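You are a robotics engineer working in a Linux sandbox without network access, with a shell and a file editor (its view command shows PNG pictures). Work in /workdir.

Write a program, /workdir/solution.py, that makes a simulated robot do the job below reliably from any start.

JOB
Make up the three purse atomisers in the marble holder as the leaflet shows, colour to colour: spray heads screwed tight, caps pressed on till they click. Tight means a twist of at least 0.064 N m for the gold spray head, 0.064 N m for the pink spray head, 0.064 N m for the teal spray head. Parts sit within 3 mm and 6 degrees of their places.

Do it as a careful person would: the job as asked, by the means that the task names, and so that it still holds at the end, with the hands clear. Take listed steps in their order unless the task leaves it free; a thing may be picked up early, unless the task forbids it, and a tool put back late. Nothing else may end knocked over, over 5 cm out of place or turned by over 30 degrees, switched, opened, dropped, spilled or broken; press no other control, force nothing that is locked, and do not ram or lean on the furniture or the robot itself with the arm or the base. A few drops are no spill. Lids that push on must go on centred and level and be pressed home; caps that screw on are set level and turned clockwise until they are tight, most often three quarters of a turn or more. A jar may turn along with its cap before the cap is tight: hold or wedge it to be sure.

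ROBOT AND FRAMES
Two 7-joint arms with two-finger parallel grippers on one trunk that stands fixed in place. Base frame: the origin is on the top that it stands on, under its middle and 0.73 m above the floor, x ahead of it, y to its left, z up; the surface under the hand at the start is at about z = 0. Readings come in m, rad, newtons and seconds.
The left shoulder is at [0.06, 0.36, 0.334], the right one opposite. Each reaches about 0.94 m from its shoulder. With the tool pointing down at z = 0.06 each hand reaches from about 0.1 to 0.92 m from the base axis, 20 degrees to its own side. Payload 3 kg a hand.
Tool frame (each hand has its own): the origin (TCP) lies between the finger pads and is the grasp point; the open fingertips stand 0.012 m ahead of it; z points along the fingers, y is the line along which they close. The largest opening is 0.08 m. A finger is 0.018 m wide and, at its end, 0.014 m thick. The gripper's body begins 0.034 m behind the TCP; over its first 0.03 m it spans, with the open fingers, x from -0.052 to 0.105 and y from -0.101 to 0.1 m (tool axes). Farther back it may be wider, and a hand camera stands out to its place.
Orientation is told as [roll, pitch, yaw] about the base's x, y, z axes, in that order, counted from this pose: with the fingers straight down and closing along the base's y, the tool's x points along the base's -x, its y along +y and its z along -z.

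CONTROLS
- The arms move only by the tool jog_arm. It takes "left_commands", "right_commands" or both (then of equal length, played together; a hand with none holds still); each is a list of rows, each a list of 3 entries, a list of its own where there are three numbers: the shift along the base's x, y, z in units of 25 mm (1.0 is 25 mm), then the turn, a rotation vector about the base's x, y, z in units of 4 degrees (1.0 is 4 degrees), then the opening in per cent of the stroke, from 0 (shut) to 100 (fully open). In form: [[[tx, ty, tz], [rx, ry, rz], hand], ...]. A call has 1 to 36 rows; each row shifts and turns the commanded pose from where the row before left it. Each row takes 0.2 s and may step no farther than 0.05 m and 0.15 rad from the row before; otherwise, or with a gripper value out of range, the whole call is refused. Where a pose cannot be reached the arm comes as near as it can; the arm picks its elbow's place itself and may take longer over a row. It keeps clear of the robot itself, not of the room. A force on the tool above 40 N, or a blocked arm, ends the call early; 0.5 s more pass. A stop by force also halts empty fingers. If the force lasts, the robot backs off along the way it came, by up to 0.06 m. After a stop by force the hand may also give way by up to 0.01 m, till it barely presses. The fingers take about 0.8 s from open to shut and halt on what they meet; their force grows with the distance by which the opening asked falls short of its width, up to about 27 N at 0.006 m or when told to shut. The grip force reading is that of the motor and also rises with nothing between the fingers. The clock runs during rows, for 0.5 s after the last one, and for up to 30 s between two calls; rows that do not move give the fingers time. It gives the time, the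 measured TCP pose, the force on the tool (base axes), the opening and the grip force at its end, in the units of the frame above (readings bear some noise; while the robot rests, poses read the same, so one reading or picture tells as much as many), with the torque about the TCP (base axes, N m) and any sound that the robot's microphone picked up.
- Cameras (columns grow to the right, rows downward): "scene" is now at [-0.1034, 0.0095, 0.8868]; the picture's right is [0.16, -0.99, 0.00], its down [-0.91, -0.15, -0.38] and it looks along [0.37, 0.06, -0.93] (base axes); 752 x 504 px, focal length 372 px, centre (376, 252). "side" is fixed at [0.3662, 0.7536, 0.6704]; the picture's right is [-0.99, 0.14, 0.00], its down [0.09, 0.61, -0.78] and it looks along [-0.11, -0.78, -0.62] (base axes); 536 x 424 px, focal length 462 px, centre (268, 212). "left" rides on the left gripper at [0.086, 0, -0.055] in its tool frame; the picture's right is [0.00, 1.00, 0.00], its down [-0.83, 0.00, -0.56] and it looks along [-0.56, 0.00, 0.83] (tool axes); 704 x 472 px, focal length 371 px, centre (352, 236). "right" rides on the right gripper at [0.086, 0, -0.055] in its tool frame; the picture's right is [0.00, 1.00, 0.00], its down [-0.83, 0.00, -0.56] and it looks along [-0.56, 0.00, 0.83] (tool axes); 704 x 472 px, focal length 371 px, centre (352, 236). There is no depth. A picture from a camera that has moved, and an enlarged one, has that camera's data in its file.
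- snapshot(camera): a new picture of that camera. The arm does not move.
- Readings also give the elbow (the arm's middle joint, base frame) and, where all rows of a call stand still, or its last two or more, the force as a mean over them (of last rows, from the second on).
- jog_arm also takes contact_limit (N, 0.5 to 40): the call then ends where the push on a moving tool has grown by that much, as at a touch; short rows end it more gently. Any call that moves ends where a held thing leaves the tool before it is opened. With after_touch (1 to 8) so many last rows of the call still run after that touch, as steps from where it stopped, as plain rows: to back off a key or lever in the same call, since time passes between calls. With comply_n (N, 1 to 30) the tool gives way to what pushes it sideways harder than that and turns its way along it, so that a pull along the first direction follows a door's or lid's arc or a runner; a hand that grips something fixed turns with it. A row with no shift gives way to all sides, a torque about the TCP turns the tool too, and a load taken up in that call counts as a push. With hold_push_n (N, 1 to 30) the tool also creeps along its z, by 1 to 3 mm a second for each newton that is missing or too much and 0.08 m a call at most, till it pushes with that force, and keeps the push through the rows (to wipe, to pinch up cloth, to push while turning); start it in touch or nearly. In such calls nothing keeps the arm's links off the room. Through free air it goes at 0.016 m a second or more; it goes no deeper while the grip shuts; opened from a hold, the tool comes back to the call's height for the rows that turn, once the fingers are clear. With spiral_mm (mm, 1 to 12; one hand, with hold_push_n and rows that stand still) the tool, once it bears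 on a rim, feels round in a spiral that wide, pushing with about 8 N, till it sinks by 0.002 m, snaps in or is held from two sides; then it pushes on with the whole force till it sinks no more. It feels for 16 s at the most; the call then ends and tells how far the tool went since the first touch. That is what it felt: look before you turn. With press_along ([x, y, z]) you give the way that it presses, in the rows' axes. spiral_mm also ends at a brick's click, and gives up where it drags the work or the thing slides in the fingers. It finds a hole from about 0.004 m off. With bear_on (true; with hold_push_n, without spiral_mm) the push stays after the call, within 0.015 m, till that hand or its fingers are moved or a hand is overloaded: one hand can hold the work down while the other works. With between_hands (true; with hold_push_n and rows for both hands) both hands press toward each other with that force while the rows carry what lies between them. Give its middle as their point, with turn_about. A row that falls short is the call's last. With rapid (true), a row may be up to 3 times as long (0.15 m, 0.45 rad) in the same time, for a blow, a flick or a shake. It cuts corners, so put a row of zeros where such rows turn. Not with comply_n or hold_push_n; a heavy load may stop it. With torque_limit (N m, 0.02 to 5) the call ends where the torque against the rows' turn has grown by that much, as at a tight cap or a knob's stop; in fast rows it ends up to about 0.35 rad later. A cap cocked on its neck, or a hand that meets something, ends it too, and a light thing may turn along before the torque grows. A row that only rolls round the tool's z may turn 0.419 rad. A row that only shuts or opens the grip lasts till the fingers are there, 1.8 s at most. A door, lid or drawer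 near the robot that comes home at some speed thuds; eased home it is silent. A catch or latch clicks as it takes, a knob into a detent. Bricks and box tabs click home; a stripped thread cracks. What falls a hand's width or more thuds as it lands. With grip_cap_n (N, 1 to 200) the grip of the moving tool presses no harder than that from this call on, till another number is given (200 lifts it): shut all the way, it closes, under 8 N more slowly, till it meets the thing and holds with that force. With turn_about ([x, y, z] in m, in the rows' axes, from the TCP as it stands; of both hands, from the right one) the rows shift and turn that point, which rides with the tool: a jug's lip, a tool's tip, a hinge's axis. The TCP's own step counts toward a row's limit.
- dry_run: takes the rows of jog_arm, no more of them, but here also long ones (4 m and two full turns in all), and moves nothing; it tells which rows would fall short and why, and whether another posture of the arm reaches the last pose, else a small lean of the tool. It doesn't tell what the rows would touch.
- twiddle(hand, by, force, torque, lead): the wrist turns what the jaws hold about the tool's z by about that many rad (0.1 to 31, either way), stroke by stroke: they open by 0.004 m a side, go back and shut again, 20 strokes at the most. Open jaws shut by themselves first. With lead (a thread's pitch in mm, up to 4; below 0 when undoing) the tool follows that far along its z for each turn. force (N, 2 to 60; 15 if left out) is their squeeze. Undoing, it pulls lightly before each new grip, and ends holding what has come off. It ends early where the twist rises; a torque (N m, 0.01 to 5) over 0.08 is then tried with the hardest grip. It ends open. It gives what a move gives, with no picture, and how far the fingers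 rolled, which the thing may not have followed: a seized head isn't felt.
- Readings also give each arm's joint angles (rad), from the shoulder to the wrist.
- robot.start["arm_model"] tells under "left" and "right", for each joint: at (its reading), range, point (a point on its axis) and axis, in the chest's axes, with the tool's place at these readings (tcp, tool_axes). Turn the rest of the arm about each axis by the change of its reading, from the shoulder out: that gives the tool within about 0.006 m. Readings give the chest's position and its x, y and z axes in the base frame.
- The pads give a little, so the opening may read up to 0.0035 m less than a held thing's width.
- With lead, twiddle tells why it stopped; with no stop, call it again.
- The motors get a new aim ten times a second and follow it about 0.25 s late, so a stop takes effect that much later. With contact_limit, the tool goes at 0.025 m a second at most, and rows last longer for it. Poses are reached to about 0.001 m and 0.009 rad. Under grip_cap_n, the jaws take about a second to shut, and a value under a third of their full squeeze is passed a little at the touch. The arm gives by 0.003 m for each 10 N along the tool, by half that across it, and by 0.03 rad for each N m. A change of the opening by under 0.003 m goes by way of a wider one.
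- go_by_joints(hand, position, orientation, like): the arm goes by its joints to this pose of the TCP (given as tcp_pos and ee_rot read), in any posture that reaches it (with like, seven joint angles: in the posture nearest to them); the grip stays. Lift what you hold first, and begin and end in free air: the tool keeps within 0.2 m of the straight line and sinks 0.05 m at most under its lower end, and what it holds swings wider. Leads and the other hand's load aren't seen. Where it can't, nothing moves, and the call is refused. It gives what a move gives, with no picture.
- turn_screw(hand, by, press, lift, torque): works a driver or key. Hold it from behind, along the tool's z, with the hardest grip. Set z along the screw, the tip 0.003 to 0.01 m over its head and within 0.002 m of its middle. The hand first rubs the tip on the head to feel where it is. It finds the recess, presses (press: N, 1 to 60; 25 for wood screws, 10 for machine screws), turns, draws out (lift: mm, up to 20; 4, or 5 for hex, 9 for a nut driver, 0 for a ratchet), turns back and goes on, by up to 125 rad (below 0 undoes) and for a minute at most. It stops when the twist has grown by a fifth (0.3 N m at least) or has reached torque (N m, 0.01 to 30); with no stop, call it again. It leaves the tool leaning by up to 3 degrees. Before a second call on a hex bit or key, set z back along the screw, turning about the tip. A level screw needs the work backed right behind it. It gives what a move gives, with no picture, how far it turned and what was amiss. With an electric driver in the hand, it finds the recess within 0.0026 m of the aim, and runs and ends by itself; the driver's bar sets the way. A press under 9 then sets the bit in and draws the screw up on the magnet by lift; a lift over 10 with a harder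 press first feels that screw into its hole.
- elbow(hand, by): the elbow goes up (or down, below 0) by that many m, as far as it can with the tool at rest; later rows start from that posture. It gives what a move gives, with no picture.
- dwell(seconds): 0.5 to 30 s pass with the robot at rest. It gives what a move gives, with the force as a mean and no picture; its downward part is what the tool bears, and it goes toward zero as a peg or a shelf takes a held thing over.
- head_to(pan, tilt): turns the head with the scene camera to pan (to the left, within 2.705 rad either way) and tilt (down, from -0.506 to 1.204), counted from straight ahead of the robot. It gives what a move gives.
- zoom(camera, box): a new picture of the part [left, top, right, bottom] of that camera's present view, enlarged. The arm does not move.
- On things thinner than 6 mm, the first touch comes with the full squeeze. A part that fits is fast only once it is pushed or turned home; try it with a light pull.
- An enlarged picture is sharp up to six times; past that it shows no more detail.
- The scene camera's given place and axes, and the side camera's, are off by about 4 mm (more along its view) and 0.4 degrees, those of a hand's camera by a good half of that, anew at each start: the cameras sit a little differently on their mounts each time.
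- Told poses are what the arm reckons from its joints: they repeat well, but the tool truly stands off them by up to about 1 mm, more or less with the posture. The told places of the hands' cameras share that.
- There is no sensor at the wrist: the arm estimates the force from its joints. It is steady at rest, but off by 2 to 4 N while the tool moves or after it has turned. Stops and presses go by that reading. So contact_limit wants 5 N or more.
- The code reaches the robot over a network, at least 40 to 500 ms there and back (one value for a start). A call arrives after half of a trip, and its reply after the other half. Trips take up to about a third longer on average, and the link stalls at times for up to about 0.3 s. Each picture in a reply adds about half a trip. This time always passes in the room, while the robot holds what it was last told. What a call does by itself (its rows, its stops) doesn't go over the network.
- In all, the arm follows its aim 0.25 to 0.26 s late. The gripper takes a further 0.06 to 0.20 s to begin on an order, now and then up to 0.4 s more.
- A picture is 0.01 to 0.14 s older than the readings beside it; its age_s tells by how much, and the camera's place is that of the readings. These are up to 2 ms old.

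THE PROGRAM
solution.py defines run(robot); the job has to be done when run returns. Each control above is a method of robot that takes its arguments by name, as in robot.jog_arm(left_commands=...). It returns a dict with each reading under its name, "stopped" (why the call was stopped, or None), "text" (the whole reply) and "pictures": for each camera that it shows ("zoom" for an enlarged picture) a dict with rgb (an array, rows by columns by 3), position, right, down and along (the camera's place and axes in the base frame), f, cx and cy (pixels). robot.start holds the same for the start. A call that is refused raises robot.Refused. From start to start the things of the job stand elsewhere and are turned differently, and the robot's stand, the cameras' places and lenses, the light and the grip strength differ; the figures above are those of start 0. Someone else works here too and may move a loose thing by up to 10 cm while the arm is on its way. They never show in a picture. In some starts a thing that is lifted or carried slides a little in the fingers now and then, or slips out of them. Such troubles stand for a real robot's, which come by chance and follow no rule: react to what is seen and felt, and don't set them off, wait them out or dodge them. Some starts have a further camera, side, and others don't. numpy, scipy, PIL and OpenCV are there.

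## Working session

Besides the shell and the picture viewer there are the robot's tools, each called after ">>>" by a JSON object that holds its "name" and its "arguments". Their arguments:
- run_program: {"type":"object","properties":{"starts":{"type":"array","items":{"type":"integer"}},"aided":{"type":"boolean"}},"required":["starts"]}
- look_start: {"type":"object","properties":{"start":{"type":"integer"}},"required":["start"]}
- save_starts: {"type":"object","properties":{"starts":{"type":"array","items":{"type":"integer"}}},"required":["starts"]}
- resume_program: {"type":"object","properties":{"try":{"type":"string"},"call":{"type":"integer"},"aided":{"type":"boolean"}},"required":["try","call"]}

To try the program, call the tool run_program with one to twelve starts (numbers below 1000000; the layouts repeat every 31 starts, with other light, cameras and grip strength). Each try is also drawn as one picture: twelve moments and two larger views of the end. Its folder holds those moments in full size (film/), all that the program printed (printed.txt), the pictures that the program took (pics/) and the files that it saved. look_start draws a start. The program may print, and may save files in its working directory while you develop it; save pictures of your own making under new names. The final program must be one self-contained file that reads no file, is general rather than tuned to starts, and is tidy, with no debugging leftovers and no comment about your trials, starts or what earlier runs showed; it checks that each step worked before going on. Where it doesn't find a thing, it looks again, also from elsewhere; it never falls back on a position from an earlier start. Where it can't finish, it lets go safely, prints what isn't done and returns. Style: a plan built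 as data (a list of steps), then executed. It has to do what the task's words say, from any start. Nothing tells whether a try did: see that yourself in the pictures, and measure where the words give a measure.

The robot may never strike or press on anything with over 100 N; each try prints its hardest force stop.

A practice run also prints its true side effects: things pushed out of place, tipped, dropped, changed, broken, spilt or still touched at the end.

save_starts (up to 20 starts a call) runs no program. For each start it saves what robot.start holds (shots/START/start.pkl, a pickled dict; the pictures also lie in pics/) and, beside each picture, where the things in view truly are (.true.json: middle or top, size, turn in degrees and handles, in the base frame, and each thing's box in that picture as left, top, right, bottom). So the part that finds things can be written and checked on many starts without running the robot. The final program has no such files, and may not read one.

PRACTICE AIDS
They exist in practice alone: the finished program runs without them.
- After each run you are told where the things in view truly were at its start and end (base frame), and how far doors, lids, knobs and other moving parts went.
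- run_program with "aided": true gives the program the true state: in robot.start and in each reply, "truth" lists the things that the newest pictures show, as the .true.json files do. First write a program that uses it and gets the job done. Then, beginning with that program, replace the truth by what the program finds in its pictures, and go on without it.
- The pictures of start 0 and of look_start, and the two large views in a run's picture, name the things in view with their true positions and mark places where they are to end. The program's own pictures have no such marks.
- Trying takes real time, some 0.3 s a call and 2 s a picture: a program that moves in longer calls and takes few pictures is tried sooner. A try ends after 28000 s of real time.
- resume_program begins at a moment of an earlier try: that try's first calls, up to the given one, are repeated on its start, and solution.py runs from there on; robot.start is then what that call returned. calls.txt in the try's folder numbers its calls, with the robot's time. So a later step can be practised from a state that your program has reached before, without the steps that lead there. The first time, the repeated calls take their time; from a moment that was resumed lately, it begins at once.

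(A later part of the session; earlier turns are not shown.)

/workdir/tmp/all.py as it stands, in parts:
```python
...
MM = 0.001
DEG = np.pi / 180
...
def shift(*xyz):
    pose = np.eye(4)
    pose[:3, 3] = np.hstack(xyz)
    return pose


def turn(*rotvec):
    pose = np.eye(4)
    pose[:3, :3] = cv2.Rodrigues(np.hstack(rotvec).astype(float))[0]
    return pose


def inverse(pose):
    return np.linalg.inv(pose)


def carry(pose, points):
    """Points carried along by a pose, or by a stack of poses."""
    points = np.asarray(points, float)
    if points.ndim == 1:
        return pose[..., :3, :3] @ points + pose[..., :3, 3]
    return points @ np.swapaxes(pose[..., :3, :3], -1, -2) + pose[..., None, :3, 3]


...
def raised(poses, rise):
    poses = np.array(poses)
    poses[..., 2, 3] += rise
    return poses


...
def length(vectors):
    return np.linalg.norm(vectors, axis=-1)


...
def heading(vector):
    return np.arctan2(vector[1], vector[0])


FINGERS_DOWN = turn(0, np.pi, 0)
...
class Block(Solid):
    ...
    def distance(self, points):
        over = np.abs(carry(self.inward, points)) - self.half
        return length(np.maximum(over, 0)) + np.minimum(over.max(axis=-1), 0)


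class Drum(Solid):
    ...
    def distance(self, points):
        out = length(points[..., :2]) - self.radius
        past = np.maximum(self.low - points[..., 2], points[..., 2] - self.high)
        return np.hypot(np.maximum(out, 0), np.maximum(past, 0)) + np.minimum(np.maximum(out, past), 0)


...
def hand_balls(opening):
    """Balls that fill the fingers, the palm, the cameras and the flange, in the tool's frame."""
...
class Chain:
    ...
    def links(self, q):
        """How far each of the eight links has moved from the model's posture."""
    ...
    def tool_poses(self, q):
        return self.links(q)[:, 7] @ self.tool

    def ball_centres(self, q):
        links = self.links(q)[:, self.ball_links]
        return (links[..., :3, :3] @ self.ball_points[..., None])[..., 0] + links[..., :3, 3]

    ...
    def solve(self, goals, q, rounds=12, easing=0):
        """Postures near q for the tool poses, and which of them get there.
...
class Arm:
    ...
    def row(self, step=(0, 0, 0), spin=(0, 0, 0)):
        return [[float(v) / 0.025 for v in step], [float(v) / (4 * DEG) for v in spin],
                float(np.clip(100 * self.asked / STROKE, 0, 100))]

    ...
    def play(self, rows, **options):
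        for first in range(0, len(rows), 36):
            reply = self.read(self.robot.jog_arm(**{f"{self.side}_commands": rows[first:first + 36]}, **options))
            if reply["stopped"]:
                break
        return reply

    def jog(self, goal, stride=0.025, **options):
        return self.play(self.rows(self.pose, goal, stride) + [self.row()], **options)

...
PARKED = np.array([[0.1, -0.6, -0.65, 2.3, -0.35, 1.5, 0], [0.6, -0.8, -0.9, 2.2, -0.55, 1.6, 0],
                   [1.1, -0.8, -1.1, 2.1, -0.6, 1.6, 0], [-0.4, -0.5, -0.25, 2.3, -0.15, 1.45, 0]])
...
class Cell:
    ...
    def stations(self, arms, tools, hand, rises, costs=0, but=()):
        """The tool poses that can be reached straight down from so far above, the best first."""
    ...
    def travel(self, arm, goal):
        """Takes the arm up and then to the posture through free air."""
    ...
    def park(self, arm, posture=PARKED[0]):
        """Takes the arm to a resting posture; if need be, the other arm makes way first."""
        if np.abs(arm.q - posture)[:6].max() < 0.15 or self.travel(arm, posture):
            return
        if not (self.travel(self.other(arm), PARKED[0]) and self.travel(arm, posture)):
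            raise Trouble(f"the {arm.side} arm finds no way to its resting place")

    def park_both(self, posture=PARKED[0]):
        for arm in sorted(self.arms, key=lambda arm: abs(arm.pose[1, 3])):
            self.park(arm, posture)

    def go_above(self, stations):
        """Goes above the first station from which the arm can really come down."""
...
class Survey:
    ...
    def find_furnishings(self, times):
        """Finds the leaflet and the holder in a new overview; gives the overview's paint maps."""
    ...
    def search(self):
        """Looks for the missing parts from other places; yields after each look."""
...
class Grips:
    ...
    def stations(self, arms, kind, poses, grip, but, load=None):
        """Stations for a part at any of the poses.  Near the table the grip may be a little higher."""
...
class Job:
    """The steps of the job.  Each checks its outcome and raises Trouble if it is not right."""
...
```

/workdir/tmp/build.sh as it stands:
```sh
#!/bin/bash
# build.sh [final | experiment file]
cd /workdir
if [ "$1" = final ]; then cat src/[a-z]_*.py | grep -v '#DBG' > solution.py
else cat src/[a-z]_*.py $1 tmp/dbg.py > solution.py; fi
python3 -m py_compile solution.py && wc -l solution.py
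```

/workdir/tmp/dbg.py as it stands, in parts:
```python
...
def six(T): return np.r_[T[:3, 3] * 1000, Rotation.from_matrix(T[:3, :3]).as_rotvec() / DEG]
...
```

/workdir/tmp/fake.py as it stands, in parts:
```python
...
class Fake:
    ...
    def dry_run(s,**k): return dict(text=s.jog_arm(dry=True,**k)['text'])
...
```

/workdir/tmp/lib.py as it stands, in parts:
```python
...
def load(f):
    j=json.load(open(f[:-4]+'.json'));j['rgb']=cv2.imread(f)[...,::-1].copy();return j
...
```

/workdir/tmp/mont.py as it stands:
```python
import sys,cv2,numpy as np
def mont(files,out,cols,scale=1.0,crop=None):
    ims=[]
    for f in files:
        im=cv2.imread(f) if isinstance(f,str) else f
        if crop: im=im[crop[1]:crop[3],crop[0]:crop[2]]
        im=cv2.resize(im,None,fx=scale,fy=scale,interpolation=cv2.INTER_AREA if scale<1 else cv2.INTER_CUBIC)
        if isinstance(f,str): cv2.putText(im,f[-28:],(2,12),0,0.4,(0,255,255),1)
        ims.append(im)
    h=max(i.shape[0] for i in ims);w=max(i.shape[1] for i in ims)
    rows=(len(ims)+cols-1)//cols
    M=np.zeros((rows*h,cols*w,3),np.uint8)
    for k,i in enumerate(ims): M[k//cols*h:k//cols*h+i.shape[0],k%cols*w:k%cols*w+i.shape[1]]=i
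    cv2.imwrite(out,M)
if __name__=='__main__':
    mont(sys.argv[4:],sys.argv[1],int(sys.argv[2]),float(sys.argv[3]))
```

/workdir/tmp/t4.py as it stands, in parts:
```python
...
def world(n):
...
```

```bash
cd /workdir; python3 tmp/mont.py tmp/a.png 2 0.9 $(ls runs/012_start3/v14*align.jpg | head -2) $(ls runs/012_start6/v1[5-6]*align.jpg | tail -1) $(ls runs/012_start9/v04*align.jpg | sed -n 2p); for s in 2 3 6 9; do grep calib runs/012_start$s/log.txt; done
```

```text
calib left [-8.52 -6.14 -0.04  0.02 -0.02 -0.38] [ 0.26  2.82 -2.65 -0.11  0.07  0.06] [0.98 1.   1.  ]
calib right [ 0.14  0.09 -0.03 -0.04 -0.03 -0.34] [ 3.07 -0.88 -4.56 -0.11  0.15  0.02] [1. 1. 1.]
calib scene [ 1.47  1.79 -5.4  -0.34  0.26  0.48] [1.0]
calib left [ 5.52 -0.97  0.01 -0.02  0.06  0.15] [ 1.27  1.58  2.44 -0.13 -0.07 -0.07] [1.   0.96 1.  ]
calib right [ 0.55  0.09  0.01  0.02 -0.09  0.18] [ 0.72  2.64  0.3  -0.03  0.43  0.25] [1.   1.   0.76]
calib scene [ 1.6   0.86 -0.27 -0.01  0.27 -0.34] [1.0]
calib left [-10.87  -3.25   0.01  -0.01  -0.02  -0.62] [-0.83 -1.67  1.38 -0.27  0.04  0.09] [1. 1. 1.]
calib right [ 0.13 -0.38 -0.03 -0.05 -0.02  0.06] [ 0.95  0.88 -5.37 -0.09  0.29  0.2 ] [1.   0.99 0.98]
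calib scene [-3.09  1.65 -0.09 -0.11 -0.47  0.37] [0.9867724867724867]
calib left [ -2.4  -10.01  -0.01   0.03  -0.01   0.39] [-1.96 -1.02 -0.98 -0.17 -0.15 -0.04] [1.   0.98 1.  ]
calib right [-0.8   0.15  0.06 -0.05  0.15 -0.23] [ 0.03 -1.85  5.52 -0.25  0.06  0.02] [1.   0.99 1.  ]
calib scene [-1.03  2.89 -0.68 -0.35 -0.06 -0.15] [0.9977220956719818]
```

View /workdir/tmp/a.png

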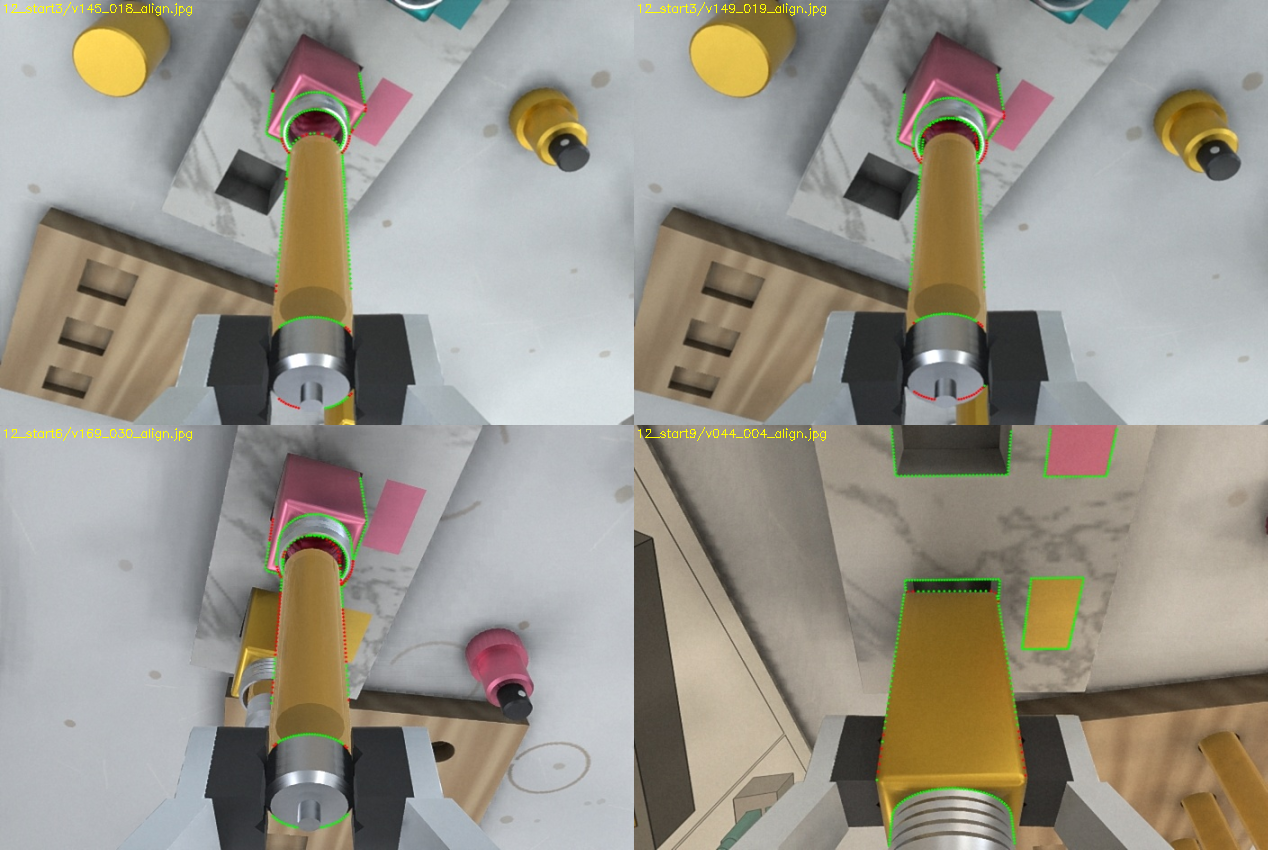

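```bash
cd /workdir; cat > tmp/x3.py <<'E'

def run(robot):
    job=Job(robot);c=job.cell;rng=np.random.default_rng(1);L=[]
    for arm in c.arms:
        arm.jog(raised(arm.pose, 0.04));arm.jog(shift(min(0.5 - arm.pose[0, 3], 0), 0, 0.42 - arm.pose[2, 3]) @ arm.pose, 0.04)
    job.survey.find_furnishings(2)
    a=c.arms[1];hand=hand_balls(.04);a.asked=.04
    st=c.go_above(c.stations([a],np.array([shift(.35,0.03,.17)@FINGERS_DOWN]),hand,0))
    p0=a.pose[:3,3].copy();cmd=np.zeros(3)
    def step(d):
        d=np.array(d)*MM;cmd[:]+=d;a.play([a.row(d),a.row()]);print('step',d*1000,'dev',(a.pose[:3,3]-p0-cmd)*1000,six(a.pose@FINGERS_DOWN)[3:])
    for d in [(0,0,0)]*2+[(.25,0,0)]*6+[(-.25,0,0)]*6+[(0,.25,0)]*6+[(0,-.25,0)]*6+[(0,0,0)]*2+[(0,0,-1)]*6+[(0,0,1)]*4+[(0,0,-4)]*3+[(3,0,0),(-3,0,0),(0,3,0),(0,-3,0)]: step(d)
    for k in range(36):
        T=[np.array([.06,.36,.1]),np.array([0,0,.1]),np.array([.06,-.36,.1])][k%3]
        P=[(.26,.2,.18),(.24,0,.18),(.3,-.12,.18)][k%3]
        c.park(c.arms[0],PARKED[(k//12)])
        tool=shift(P)@turn(0,0,rng.random()*6.28)@turn(0,-rng.choice([0,0,20,40])*DEG,0)@FINGERS_DOWN
        ss=c.stations([a],tool[None],hand,0)
        if not ss or not c.travel(a,ss[0].above): continue
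        for j in range(5):
            aim=T+rng.normal(0,1,3)*(.07,.07,.05);d=aim-a.pose[:3,3]
            t=robot.dry_run(right_commands=[a.row(d/30)]*30)['text']
            L.append(dict(k=k,q=a.q,oq=c.arms[0].q,pose=a.pose,d=d,text=t))
    pickle.dump(L,open('dry.pkl','wb'));c.park_both()
E
tmp/build.sh tmp/x3.py
```

```text
1673 solution.py
```

>>> {"name": "run_program", "arguments": {"starts": [9], "aided": true}}

```text
start 9: the program ran to its end; ended at 208 s after 261 calls; force stops 0; side effects: none; picture: runs/013_start9/film.png
truly, at the start (base frame, m): marble holder middle [0.364, -0.013, 0.015], turned -94.0 degrees; gold atomiser case middle [0.132, 0.001, 0.035], turned -52.0 degrees; perfume refill middle [0.243, 0.262, 0.046], turned -84.0 degrees; pink atomiser case middle [0.183, -0.107, 0.035], turned 79.0 degrees; perfume refill middle [0.248, 0.206, 0.046], turned -84.0 degrees; teal atomiser case middle [0.148, 0.234, 0.035], turned 179.0 degrees; perfume refill middle [0.253, 0.15, 0.046], turned -84.0 degrees; gold spray head middle [0.305, -0.414, 0.022], turned -59.0 degrees; gold atomiser cap middle [0.368, -0.349, 0.019], turned 20.0 degrees; pink spray head middle [0.247, 0.035, 0.022], turned 47.0 degrees; pink atomiser cap middle [0.274, -0.106, 0.019], turned -41.0 degrees; teal spray head middle [0.226, -0.384, 0.022], turned 52.0 degrees; teal atomiser cap middle [0.515, -0.225, 0.015], turned -149.0 degrees; purse spray leaflet middle [0.56, 0.035, 0.133], turned -88.0 degrees; cap board middle [0.259, -0.235, 0.006], turned -90.0 degrees
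truly, at the end (base frame, m): marble holder middle [0.364, -0.013, 0.015], turned -94.0 degrees; gold atomiser case middle [0.132, 0.001, 0.035], turned -52.0 degrees; perfume refill middle [0.243, 0.262, 0.046], turned -84.0 degrees; pink atomiser case middle [0.177, -0.108, 0.035], turned 67.0 degrees; perfume refill middle [0.248, 0.206, 0.046], turned -84.0 degrees; teal atomiser case middle [0.148, 0.234, 0.035], turned 179.0 degrees; perfume refill middle [0.253, 0.15, 0.046], turned -84.0 degrees; gold spray head middle [0.305, -0.414, 0.022], turned -59.0 degrees; gold atomiser cap middle [0.368, -0.349, 0.019], turned 20.0 degrees; pink spray head middle [0.247, 0.035, 0.022], turned 47.0 degrees; pink atomiser cap middle [0.274, -0.106, 0.019], turned -41.0 degrees; teal spray head middle [0.226, -0.384, 0.022], turned 52.0 degrees; teal atomiser cap middle [0.515, -0.225, 0.015], turned -149.0 degrees
real 304 cpu 5
```

```bash
cd /workdir; grep ^step runs/013_start9/log.txt | awk -F'dev' '{printf "%s|%s\n",$1,$2}' | sed 's/step//; s/  */ /g' | cut -c1-75 | paste - - ; grep -c refused runs/013_start9/log.txt; python3 - <<'E'
import pickle
L=pickle.load(open('/workdir/runs/013_start9/dry.pkl','rb'));print(len(L))
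for l in L[:3]: print(l['text'][:500])
E
```

```text
 [0. 0. 0.] | [0. 0. 0.] [ 0. -0.11 0. ]	 [0. 0. 0.] | [0. 0. 0.] [ 0. -0.11 0. ]
 [0.25 0. 0. ] | [-0.25 0. 0. ] [ 0. -0.11 0. ]	 [0.25 0. 0. ] | [ 0.7 0. -0.2] [ 0. -0.11 0. ]
 [0.25 0. 0. ] | [ 0.45 0. -0.1 ] [ 0. -0.11 0. ]	 [0.25 0. 0. ] | [ 0.2 0. -0.1] [ 0. -0.11 0. ]
 [0.25 0. 0. ] | [-0.05 0. -0.1 ] [ 0. -0.11 0. ]	 [0.25 0. 0. ] | [-0.3 0. -0.1] [ 0. -0.11 0. ]
 [-0.25 0. 0. ] | [-0.05 0. -0.1 ] [ 0. -0.11 0. ]	 [-0.25 0. 0. ] | [ 0.2 0. -0.1] [ 0. -0.11 0. ]
 [-0.25 0. 0. ] | [ 0.45 0. -0.1 ] [ 0. -0.11 0. ]	 [-0.25 0. 0. ] | [ 0.7 0. -0.1] [ 0. -0.11 0. ]
 [-0.25 0. 0. ] | [ 0.95 0. -0.1 ] [ 0. -0.11 0. ]	 [-0.25 0. 0. ] | [0.2 0.1 0.1] [ 0. -0.11 0. ]
 [0. 0.25 0. ] | [ 0.2 -0.15 0. ] [ 0. -0.11 0. ]	 [0. 0.25 0. ] | [ 0.2 -0.4 0. ] [ 0. -0.11 0. ]
 [0. 0.25 0. ] | [ 0.2 -0.65 0. ] [ 0. -0.11 0. ]	 [0. 0.25 0. ] | [0.2 0.2 0.1] [ 0. -0.11 0. ]
 [0. 0.25 0. ] | [ 0.2 -0.05 0.1 ] [ 0. -0.11 0. ]	 [0. 0.25 0. ] | [ 0.2 -0.3 0.1] [ 0. -0.11 0. ]
 [ 0. -0.25 0. ] | [ 0.2 -0.05 0.1 ] [ 0. -0.11 0. ]	 [ 0. -0.25 0. ] | [0.2 0.2 0.1] [ 0. -0.11 0. ]
 [ 0. -0.25 0. ] | [0.2 0.45 0.1 ] [ 0. -0.11 0. ]	 [ 0. -0.25 0. ] | [ 0.1 -0.4 -0.2] [ 0. -0.11 0. ]
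 [ 0. -0.25 0. ] | [ 0. -0.05 -0.2 ] [ 0. -0.11 0. ]	 [ 0. -0.25 0. ] | [ 0.1 0.2 -0.2] [ 0. -0.11 0. ]
 [0. 0. 0.] | [ 0.1 0.2 -0.2] [ 0. -0.11 0. ]	 [0. 0. 0.] | [ 0. 0.2 -0.2] [ 0. -0.11 0. ]
 [ 0. 0. -1.] | [ 0.2 0. -0.5] [-0.11 -0.11 -0. ]	 [ 0. 0. -1.] | [ 0. -0.1 -0.3] [ 0. -0.11 0. ]
 [ 0. 0. -1.] | [ 0.1 -0.1 -0.4] [ 0. -0.11 0. ]	 [ 0. 0. -1.] | [ 0.1 0. -0.4] [ 0. -0.11 0. ]
 [ 0. 0. -1.] | [ 0.2 0.1 -0.2] [ 0. -0.11 0. ]	 [ 0. 0. -1.] | [0.1 0.1 0.9] [ 0. -0.11 0. ]
 [0. 0. 1.] | [ 0.1 0.1 -0.1] [ 0. -0.11 0. ]	 [0. 0. 1.] | [ 0.1 0. -0.3] [ 0. -0.11 0. ]
 [0. 0. 1.] | [ 0.2 -0.1 -0.4] [ 0. -0.11 0. ]	 [0. 0. 1.] | [ 0.1 0. -0.4] [ 0. -0.11 0. ]
 [ 0. 0. -4.] | [ 0.2 -0.2 -0.3] [ 0. -0.11 0. ]	 [ 0. 0. -4.] | [ 0.3 0.3 -0.2] [ 0. -0.17 0. ]
 [ 0. 0. -4.] | [0.2 0.3 0.2] [ 0. -0.11 0. ]	 [3. 0. 0.] | [ 0.7 -0.4 -0.1] [ 0. -0.11 0. ]
 [-3. 0. 0.] | [0.4 0.1 0.1] [ 0. -0.17 0. ]	 [0. 3. 0.] | [ 0.4 -0.2 -0.4] [-0.11 -0.11 -0. ]
 [ 0. -3. 0.] | [ 0.8 -0.1 -0.2] [ 0. -0.11 0. ]	
3
160
right hand would fall short: row 21, 22, 23, 24, 25, 26, 27, 28, 29, 30 (row 21: the arm would meet the robot's body; short by 0.006 m and 0.0 rad; no clear posture reaches the last pose from here)
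right hand would fall short: row 18, 19, 20, 21, 22, 23, 24, 25, 26, 27, 28, 29, 30 (row 18: the arm would meet the robot's body; short by 0.006 m and 0.0 rad; no clear posture reaches the last pose from here)
right hand would fall short: row 16, 17, 18, 19, 20, 21, 22, 23, 24, 25, 26, 27, 28, 29, 30 (row 16: the arm would meet the robot's body; short by 0.009 m and 0.0 rad; no clear posture reaches the last pose from here)
```

```bash
cd /workdir/tmp; grep refused ../runs/013_start9/log.txt | cut -c1-200; cat > t7.py <<'E'
from t4 import *
L=pickle.load(open('/workdir/runs/013_start9/dry.pkl','rb'));c=world(9).cell;o,a=c.arms;hand=hand_balls(.04)
out=[];B=[]
for l in L:
    m=re.search(r'\(row (\d+): (.*?); short by ([\d.]+)',l['text'])
    if not m or 'body' not in m[2] and 'other' not in m[2] and 'itself' not in m[2]:
        out.append((m[2] if m else 'ok',0,0,0,0));continue
    s=int(m[1])/30-float(m[3])/length(l['d']);q=l['q'][None]
    for u in np.linspace(0,s,15): q,_=a.chain.solve((shift(l['d']*u)@l['pose'])[None],q)
    T=a.chain.tool_poses(q)[0];C=np.vstack([a.chain.ball_centres(q)[0],carry(T,hand[:,:3])]);R_=np.r_[a.chain.ball_radii,hand[:,3]];K=np.r_[a.chain.ball_links,[7]*len(hand)]
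    B.append((q[0],l['oq'],m[2]))
    D={}
    for n,t in zip(('mast','lfoot','rfoot'),c.fixtures):
        for i,p in enumerate(t.solids): D[n+str(i)]=np.where(K>=4,p.distance(carry(inverse(t.pose),C))-R_,9)
    OC=o.chain.ball_centres(l['oq'][None])[0]
    D['other']=(length(C[:,None]-OC)-o.chain.ball_radii).min(1)-R_
    D['self']=np.where(K>=5,(length(C[:,None]-C[K<=2])-R_[K<=2]).min(1)-R_,9)
    n=min(D,key=lambda n:D[n].min());i=D[n].argmin()
    out.append((m[2],n,int(K[i]),round(D[n][i]*1000),f"{(carry(inverse(T),C[i])*1000).round().astype(int)}z{C[i][2]*1000:.0f}".replace('  ',' ')))
import collections
G=collections.defaultdict(list)
for x in out:G[x[:3]].append(x[3:])
for k,v in G.items():print(k,len(v),[x[0] for x in sorted(v)] if k[1] else '',[x[1] for x in sorted(v)[-3:]])
pickle.dump(B,open('bound.pkl','wb'))
E
python3 t7.py
```

```text
refused right [-1.49  0.88  1.84  2.98 -1.42  0.63  0.59] [-0.25  0.35  0.99  2.84 -0.67  0.61 -0.02] it found no way there; nothing moved
refused right [-1.49  0.88  1.84  2.98 -1.42  0.63  0.59] [-0.54  0.21  1.36  2.89 -0.41  0.64 -0.2 ] it found no way there; nothing moved
refused right [-1.49  0.88  1.84  2.98 -1.42  0.63  0.59] [-1.12  0.42  1.92  2.89 -0.54  0.89 -0.1 ] it found no way there; nothing moved
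("the arm would meet the robot's body", 'other', 7) 8 [-3, 1, 12, 16, 22, 23, 26, 27] ['[-46 10 -49]z191', '[-11 -93 -42]z196', '[-11 93 -42]z193']
("the arm would meet the robot's body", 'lfoot1', 7) 13 [16, 18, 19, 24, 29, 29, 30, 30, 30, 30, 30, 30, 31] ['[-5 23 9]z136', '[-5 32 9]z124', '[-5 32 8]z131']
("the arm would meet the robot's body", 'mast1', 7) 7 [-19, -18, -13, -12, -8, -8, -5] ['[-5 32 9]z100', '[-6 24 8]z106', '[ 6 -32  9]z109']
("the arm would meet the robot's body", 'mast2', 7) 22 [-20, -19, -18, -16, -13, -13, -13, -11, -11, -10, -9, -8, -8, -7, -6, -5, -5, -4, -4, -4, -4, -2] ['[ 89 -5 -66]z228', '[-6 32 9]z126', '[ 89 -5 -66]z199']
('joint 4 at its end (1 is at the shoulder)', 0, 0) 17  [0, 0, 0]
('ok', 0, 0) 11  [0, 0, 0]
('joint 4, 7 at its end (1 is at the shoulder)', 0, 0) 4  [0, 0, 0]
("the arm would meet the robot's body", 'mast2', 5) 16 [-49, -30, -27, -21, -19, -17, -16, -14, -13, -9, -4, -3, -2, 0, 2, 15] ['[-115 -29 -207]z398', '[-118 -17 -207]z376', '[ 27 -116 -207]z352']
('the arm would meet the other arm', 'other', 7) 27 [-20, -14, -13, -11, -9, -8, -4, -2, -1, -1, 0, 0, 1, 3, 3, 4, 4, 5, 5, 5, 6, 6, 7, 7, 13, 13, 14] ['[  0 -55 -135]z281', '[  0 -55 -135]z297', '[  0 -55 -135]z288']
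('the arm would meet the other arm', 'other', 5) 3 [4, 11, 20] ['[ 114  33 -207]z358', '[ 99 -65 -207]z350', '[-102  62 -207]z347']
("the arm would meet the robot's body", 'other', 5) 1 [4] ['[ 114  32 -207]z327']
("the arm would meet the robot's body", 'self', 5) 14 [-15, 28, 29, 29, 30, 34, 42, 51, 65, 75, 75, 77, 77, 79] ['[-175 -28 -343]z514', '[-181 -29 -339]z519', '[-181 -18 -340]z519']
('the arm is stretched', 0, 0) 1  [0]
('joint 2, 4 at its end (1 is at the shoulder)', 0, 0) 15  [0, 0, 0]
("the arm would meet the robot's body", 'rfoot1', 7) 1 [64] ['[ -6 -32  8]z133']
```

```bash
cd /workdir/tmp; cat > t8.py <<'E'
from t4 import *
np.set_printoptions(precision=2)
B=pickle.load(open('bound.pkl','rb'));c=world(9).cell;o,a=c.arms;hand=hand_balls(.04)
for base,name in (((.06,-.36),'own'),((.06,.36),'oth')):
  for q,oq,why in B:
    T=a.chain.tool_poses(q[None])[0]
    if length(T[:2,3]-base)>.24 or 'body' not in why: continue
    Lk=a.chain.links(q[None])[0];f=lambda p:f'{length(p[:2]-base)*1000:4.0f},{p[2]*1000:3.0f}'
    H=carry(T,hand[:,:3]);d=length(H[:,:2]-base)-hand[:,3];i=d.argmin()
    v=carry(inverse(T),np.r_[base,T[2,3]])
    print(name,'wrist',f(carry(Lk[6],a.chain.points[5])),'j7',f(carry(T,[0,0,-.21])),'palm',f(carry(T,[0,0,-.06])),'tcp',f(T[:3,3]),f'hand {d[i]*1000:.0f},{H[i,2]*1000:.0f} dir {heading(v)/DEG:4.0f} az {heading(T[:2,3]-base)/DEG:4.0f}',q[1:6] if name=='own' else '')
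E
python3 t8.py
```

```text
own wrist  207,285 j7  276,268 palm  214,150 tcp  196,102 hand 122,142 dir -110 az   62 [-0.86  1.64  3.04  0.69  0.93]
own wrist  212,322 j7  285,272 palm  200,153 tcp  168,106 hand 142,102 dir -143 az   38 [-0.23  0.4   3.04 -0.16  0.95]
own wrist  200,407 j7  275,363 palm  194,240 tcp  164,190 hand 139,186 dir -149 az   44 [-0.67  0.38  3.04  0.01  1.31]
own wrist  212,353 j7  283,303 palm  193,184 tcp  157,137 hand 140,133 dir -163 az   56 [-0.4   0.48  3.04  0.09  1.13]
own wrist  212,322 j7  284,273 palm  211,154 tcp  186,106 hand 137,144 dir -124 az   19 [-0.22  0.29  3.04 -0.39  0.91]
oth wrist  251,350 j7  240,318 palm  164,203 tcp  140,157 hand 87,196 dir -115 az  -54 
oth wrist  253,343 j7  251,312 palm  167,197 tcp  137,151 hand 105,148 dir -127 az  -41 
oth wrist  251,332 j7  255,302 palm  166,187 tcp  133,141 hand 105,138 dir -136 az  -32 
oth wrist  252,320 j7  251,287 palm  167,172 tcp  138,126 hand 105,166 dir -125 az  -43 
oth wrist  254,342 j7  255,311 palm  168,196 tcp  137,150 hand 106,147 dir -131 az  -37 
oth wrist  223,327 j7  173,329 palm  174,179 tcp  174,119 hand 69,204 dir   87 az  -33 
oth wrist  255,245 j7  256,199 palm  197, 84 tcp  182, 38 hand 100,77 dir -103 az  -42 
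oth wrist  239,315 j7  255,300 palm  160,185 tcp  122,139 hand 106,136 dir  164 az  -38 
oth wrist  257,329 j7  257,308 palm  164,193 tcp  128,147 hand 106,144 dir -151 az  -73 
oth wrist  253,330 j7  256,312 palm  160,196 tcp  123,150 hand 106,147 dir -161 az  -65 
oth wrist  228,304 j7  257,295 palm  168,180 tcp  135,134 hand 107,131 dir  137 az  -15 
oth wrist  223,335 j7  241,329 palm  150,214 tcp  116,168 hand 90,165 dir  141 az  -18 
oth wrist  287,296 j7  206,321 palm  191,180 tcp  188,124 hand 88,167 dir   94 az  -39 
oth wrist  215,326 j7  157,328 palm  157,178 tcp  157,118 hand 78,253 dir   45 az  -38 
oth wrist  203,330 j7  142,332 palm  142,182 tcp  142,122 hand 63,257 dir   46 az  -39 
oth wrist  221,346 j7  194,339 palm  149,198 tcp  132,142 hand 98,203 dir -143 az  -41 
oth wrist  213,346 j7  138,349 palm  138,199 tcp  138,139 hand 57,274 dir  132 az  -54 
oth wrist  235,304 j7  195,327 palm  149,186 tcp  132,130 hand 98,192 dir  143 az  -32 
oth wrist  250,302 j7  190,326 palm  139,185 tcp  119,129 hand 84,191 dir  168 az  -57 
oth wrist  224,323 j7  192,347 palm  151,206 tcp  136,150 hand 89,193 dir  131 az  -21 
oth wrist  221,294 j7  201,317 palm  164,176 tcp  151,119 hand 88,162 dir  124 az  -13 
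oth wrist  202,316 j7  154,320 palm  153,170 tcp  153,110 hand 80,245 dir -140 az  -28 
```

```bash
cd /workdir; grep -B14 -A3 -m1 '^refused' runs/012_start9/log.txt | cut -c1-200; grep -n -A6 -m1 'go_by_joints' runs/012_start9/calls.txt | head -3; ls runs/012_start9/film | tail -4
```

```text
   pink case at [372.3 -12.7  42.9] tilt 0.0 | err [ 0.3  1.3 -0.1] true tilt 0 dyaw -0.0
change 0.87 miss [ 0.14 -0.28 -0.38  0.17 -0.24  0.09]
    #284 t398.1 jog_arm r {'contact_limit': 7} p[372.6 -12.8  90.8] F[2.3, 1.6, 4.5] M[-0.23, 0.03, 0.35] o16.3 g14.8 
short -0.6
seat [0.8571428571428571] [ 1.11 -0.51  0.08  0.27  0.02  0.04]
   None refill at [371.3 -13.7  54.1] tilt 0.3 | err [0.3 1.3 0.1] true tilt 0 yaw -101.0
Not done: fit the refill of the teal atomiser (an earlier step failed).
== fit the head of the gold atomiser 287
posture off [ 0.95  0.22 -0.73  2.58 -1.3   0.04 -1.43] [ 0.88  0.21 -0.66  2.58 -1.32  0.06 -1.41]
take right [ -0.   0.  26.   0. 180.   0.] 0.9738805970149254
   gold head at [ 305.3 -413.    23.3] tilt 0.2 | err [0.3 1.  1.3] true tilt 0 yaw -59.0
    #293 t413.4 jog_arm r {'contact_limit': 8} p[ 305.5 -412.6   26.9] F[2.2, 1.3, -0.4] M[-0.15, 0.23, -0.02] o40.3 g0.1 
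    #294 t414.8 jog_arm r {'grip_cap_n': 200} p[ 305.5 -412.6   26.9] F[2.1, 1.3, -0.4] M[-0.1, 0.23, -0.06] o22.5 g24.6 
posture off [ 1.17  0.17 -1.21  2.62 -1.93 -0.22 -2.12] [ 1.12  0.16 -1.16  2.62 -1.94 -0.2  -2.11]
refused right [ 1.02  0.1  -0.73  2.56 -1.19  0.12 -1.91] [ 1.12  0.16 -1.16  2.62 -1.94 -0.2  -2.11] it found no way there; nothing moved
refused right [ 1.01 -0.09 -0.69  2.59 -1.01  0.27 -2.13] [ 1.12  0.16 -1.16  2.62 -1.94 -0.2  -2.11] it found no way there; nothing moved
refused right [ 1.09 -0.33 -0.69  2.56 -0.89  0.54 -2.29] [ 1.12  0.16 -1.16  2.62 -1.94 -0.2  -2.11] it found no way there; nothing moved
refused right [ 1.05  0.11 -0.59  2.48 -0.97  0.24 -1.5 ] [ 1.33  0.21 -1.36  2.58 -2.05 -0.27 -1.96] it found no way there; nothing moved
5:5 7.8 s go_by_joints
6-6 9.9 s go_by_joints
7-7 10.0 s zoom
08_269s.png
09_334s.png
10_398s.png
11_475s.png
```

```bash
cd /workdir; python3 -c "
import cv2
im=cv2.imread('runs/012_start9/film.png');cv2.imwrite('tmp/a.png',im[600:])"
```

```text
(no output)
```

View /workdir/tmp/a.png

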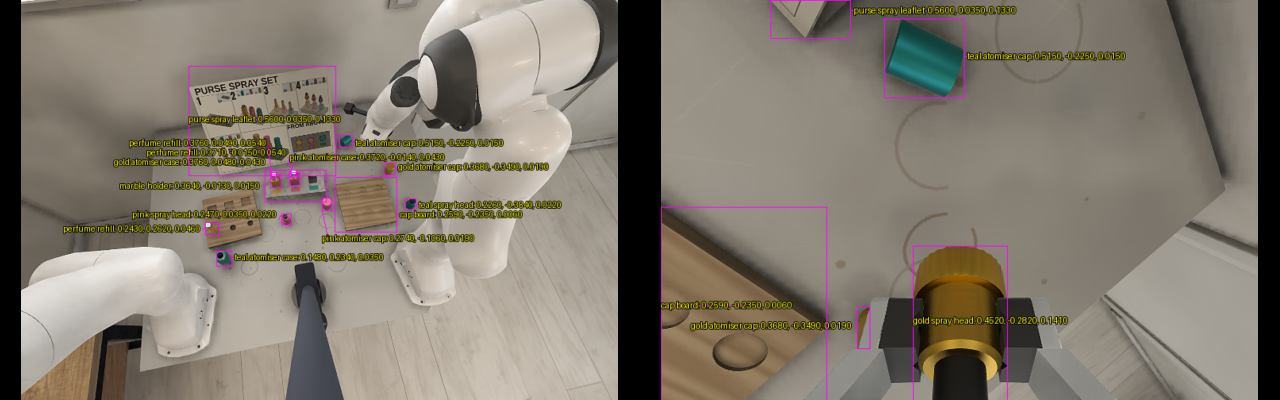

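```bash
cd /workdir && wc -l src/*.py tmp/*.py && cat tmp/build.sh && cat src/a_head.py src/b_shapes.py
```

```text
    87 src/a_head.py
   142 src/b_shapes.py
   173 src/c_views.py
   230 src/d_find.py
   214 src/e_arm.py
   199 src/f_cell.py
   147 src/g_survey.py
   100 src/h_grips.py
   301 src/i_job.py
  1593 tmp/all.py
    56 tmp/dbg.py
    57 tmp/dims.py
    10 tmp/ed.py
    85 tmp/fake.py
    49 tmp/kin.py
    28 tmp/lib.py
    16 tmp/mont.py
    20 tmp/obst.py
    12 tmp/plot.py
     9 tmp/r2.py
    23 tmp/rect.py
    17 tmp/t1.py
    24 tmp/t2.py
     8 tmp/t3.py
    41 tmp/t4.py
    15 tmp/t5.py
    10 tmp/t6.py
    24 tmp/t7.py
    11 tmp/t8.py
    52 tmp/x1.py
     8 tmp/x2.py
    24 tmp/x3.py
  3785 total
#!/bin/bash
# build.sh [final | experiment file]
cd /workdir
if [ "$1" = final ]; then cat src/[a-z]_*.py | grep -v '#DBG' > solution.py
else cat src/[a-z]_*.py $1 tmp/dbg.py > solution.py; fi
python3 -m py_compile solution.py && wc -l solution.py
"""Makes up three purse atomisers in the marble holder: cases, refills, spray heads, caps.

Shapes of the things are fitted to outlines in the pictures.  The holder serves as the target
on which the cameras are calibrated.  Every move is checked against the model of the table.
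"""
import itertools
import re
from dataclasses import dataclass
from functools import cache, cached_property

import cv2
import numpy as np
from scipy.spatial import ConvexHull
from scipy.spatial.transform import Rotation

MM = 0.001
DEG = np.pi / 180
UP = np.array([0.0, 0.0, 1.0])
COLOURS = ("gold", "pink", "teal")


class Trouble(Exception):
    """A step did not go as planned."""


class Slipped(Trouble):
    """A part has left the fingers."""


# ---------------------------------------------------------------- poses (4 x 4 matrices)

def shift(*xyz):
    pose = np.eye(4)
    pose[:3, 3] = np.hstack(xyz)
    return pose


def turn(*rotvec):
    pose = np.eye(4)
    pose[:3, :3] = cv2.Rodrigues(np.hstack(rotvec).astype(float))[0]
    return pose


def inverse(pose):
    return np.linalg.inv(pose)


def carry(pose, points):
    """Points carried along by a pose, or by a stack of poses."""
    points = np.asarray(points, float)
    if points.ndim == 1:
        return pose[..., :3, :3] @ points + pose[..., :3, 3]
    return points @ np.swapaxes(pose[..., :3, :3], -1, -2) + pose[..., None, :3, 3]


def nudge(six):
    """The pose made of a shift and a rotation vector."""
    return shift(six[:3]) @ turn(six[3:])


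def raised(poses, rise):
    poses = np.array(poses)
    poses[..., 2, 3] += rise
    return poses


def turn_between(start, end):
    """Rotation vector, in base axes, from one pose's orientation to the other's."""
    change = end[..., :3, :3] @ np.swapaxes(start[..., :3, :3], -1, -2)
    return Rotation.from_matrix(change).as_rotvec()


def length(vectors):
    return np.linalg.norm(vectors, axis=-1)


def tilt(pose):
    return np.arccos(np.clip(pose[2, 2], -1, 1))


def heading(vector):
    return np.arctan2(vector[1], vector[0])


FINGERS_DOWN = turn(0, np.pi, 0)


# ---------------------------------------------------------------- shapes of the things

class Patch:
    """A flat convex mark on a face that looks along the thing's z axis (or against it)."""
    solid = False

    def __init__(self, paint, corners, facing=1):
        self.paint, self.corners, self.facing = paint, np.asarray(corners, float), facing


class Solid:
    """A convex body with a paint."""
    solid = True

    def __init__(self, paint, corners):
        self.paint, self.corners = paint, corners
        self.planes = np.unique(ConvexHull(corners).equations.round(7), axis=0)

    def entry(self, eye, points):
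        """Where the rays from eye enter the body (1 is at their point; inf if they miss)."""
        rate = (points - eye) @ self.planes[:, :3].T
        rate[np.abs(rate) < 1e-12] = 1e-12
        share = -(self.planes[:, :3] @ eye + self.planes[:, 3]) / rate
        enters = np.where(rate < 0, share, 0).max(axis=1)
        leaves = np.where(rate > 0, share, np.inf).min(axis=1)
        return np.where(enters < leaves, enters, np.inf)


class Block(Solid):
    """A box from its extents in mm, with bevelled edges, set in a frame."""

    def __init__(self, paint, x, y, z, bevel=0.0, frame=np.eye(4)):
        extents = np.array([x, y, z]) * MM
        self.half = np.abs(extents[:, 1] - extents[:, 0]) / 2
        middle = frame @ shift(extents.mean(axis=1))
        self.inward = inverse(middle)
        signs = np.array(list(itertools.product((-1, 1), repeat=3)))
        corners = np.vstack([signs * (self.half - bevel * MM * (1 - axis)) for axis in np.eye(3)])
        super().__init__(paint, carry(middle, np.unique(corners, axis=0)))

    def distance(self, points):
        over = np.abs(carry(self.inward, points)) - self.half
        return length(np.maximum(over, 0)) + np.minimum(over.max(axis=-1), 0)


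class Drum(Solid):
    """A cylinder about the z axis from its measures in mm, with bevelled rims."""

    def __init__(self, paint, radius, low, high, low_bevel=0.0, high_bevel=0.0):
        self.radius, self.low, self.high = radius * MM, low * MM, high * MM
        rings = [circle(radius - low_bevel, low), circle(radius, low + low_bevel),
                 circle(radius, high - high_bevel), circle(radius - high_bevel, high)]
        super().__init__(paint, np.unique(np.vstack(rings), axis=0))

    def distance(self, points):
        out = length(points[..., :2]) - self.radius
        past = np.maximum(self.low - points[..., 2], points[..., 2] - self.high)
        return np.hypot(np.maximum(out, 0), np.maximum(past, 0)) + np.minimum(np.maximum(out, past), 0)


def circle(radius, z, count=36):
    angles = np.arange(count) * 2 * np.pi / count
    return np.c_[radius * np.cos(angles), radius * np.sin(angles), np.full(count, z)] * MM


def oblong(x, y, width, depth, z):
    return np.array([[x + a * width / 2, y + b * depth / 2, z] for a in (-1, 1) for b in (-1, 1)]) * MM


SOCKETS = {"gold": (-62, 8), "pink": (0, 8), "teal": (62, 8)}
SHEET = turn(-30 * DEG, 0, 0)


@cache
def shape_of(kind, colour=None):
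    """The pieces of a thing; its origin is the middle of its underside."""
    if kind == "case":
        return (Block(colour, (-13.9, 13.9), (-13.9, 13.9), (0, 59.9), 1.1),
                Drum("silver", 12, 59.9, 70, 0, 0.5), Patch("hollow", circle(10.1, 70)))
    if kind == "refill":
        return Drum("amber", 8.35, 0, 70.5, 0.8), Drum("silver", 8.3, 70.5, 80.1, 0, 1.1), Drum(None, 2, 80.1, 84)
    if kind == "head":
        return (Drum(colour, 15, 0, 11.6, 0.4, 1), Drum(colour, 11.3, 11.6, 32.1, 0, 1.1),
                Drum("black", 6.8, 32.1, 44.3, 0, 1.1))
    if kind == "cap":
        return (Drum(colour, 15, 0, 37, 0.4, 1),)
    if kind == "holder":
        return (Block(None, (-100, 100), (-42, 42), (0, 30)),
                *(Patch("hollow", oblong(x, y, 29, 29, 30)) for x, y in SOCKETS.values()),
                *(Patch(name, oblong(x, -24, 30, 16, 30.2)) for name, (x, _) in SOCKETS.items()))
    if kind == "board":
        return (Block("wood", (-85, 85), (-85, 85), (0, 16)),)
    if kind == "leaflet":
        return (Block(None, (-213, 213), (-4, 12), (0, 305), frame=SHEET),
                Block(None, (-150, 150), (120, 195), (0, 200)))
    if kind == "mast":
        return (Drum(None, 50, 0, 75), Block(None, (-90, 80), (-26, 26), (75, 110)),
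                Block(None, (-22, 22), (-22, 22), (0, 850), 8, shift(0, 0, 0.1) @ turn(0, -13 * DEG, 0)))
    if kind == "arm foot":
        return Block(None, (-155, 20), (-97, 97), (0, 60)), Drum(None, 76, 0, 150)
    raise ValueError(kind)


def fingers_shape(opening):
    """The two fingers in the tool's frame, a little enlarged."""
    gap = opening / MM / 2
    return [block for side in (-1, 1) for block in (
        Block(None, (-10.5, 10.5), (side * (gap - 1), side * (gap + 17)), (-8, 13.5)),
        Block(None, (-12, 12), (side * (gap + 6), side * (gap + 28)), (-34, -8)))]


class Thing:
    """Something on the table, or in a hand, at a pose."""

    def __init__(self, kind, colour, pose, shape=None):
        self.kind, self.colour, self.pose = kind, colour, pose
        self.view = None        # the picture in which it was found
        self.shape = shape or shape_of(kind, colour)
        self.solids = [piece for piece in self.shape if piece.solid]
        self.corners = np.vstack([piece.corners for piece in self.solids])
        self.own_middle = (self.corners.min(axis=0) + self.corners.max(axis=0)) / 2
        self.radius = length(self.corners - self.own_middle).max()

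    @property
    def middle(self):
        return carry(self.pose, self.own_middle)

    def distance(self, points):
        points = carry(inverse(self.pose), points)
        return np.min([piece.distance(points) for piece in self.solids], axis=0)

    def hides(self, eye, points):
        """Which of the points lie behind this thing, seen from eye."""
        rays = points - eye
        hidden = length(np.cross(rays, self.middle - eye)) < self.radius * length(rays)
        if hidden.any():
            inward = inverse(self.pose)
            entries = [piece.entry(carry(inward, eye), carry(inward, points[hidden])) for piece in self.solids]
            hidden[hidden] = np.min(entries, axis=0) < 1
        return hidden
```

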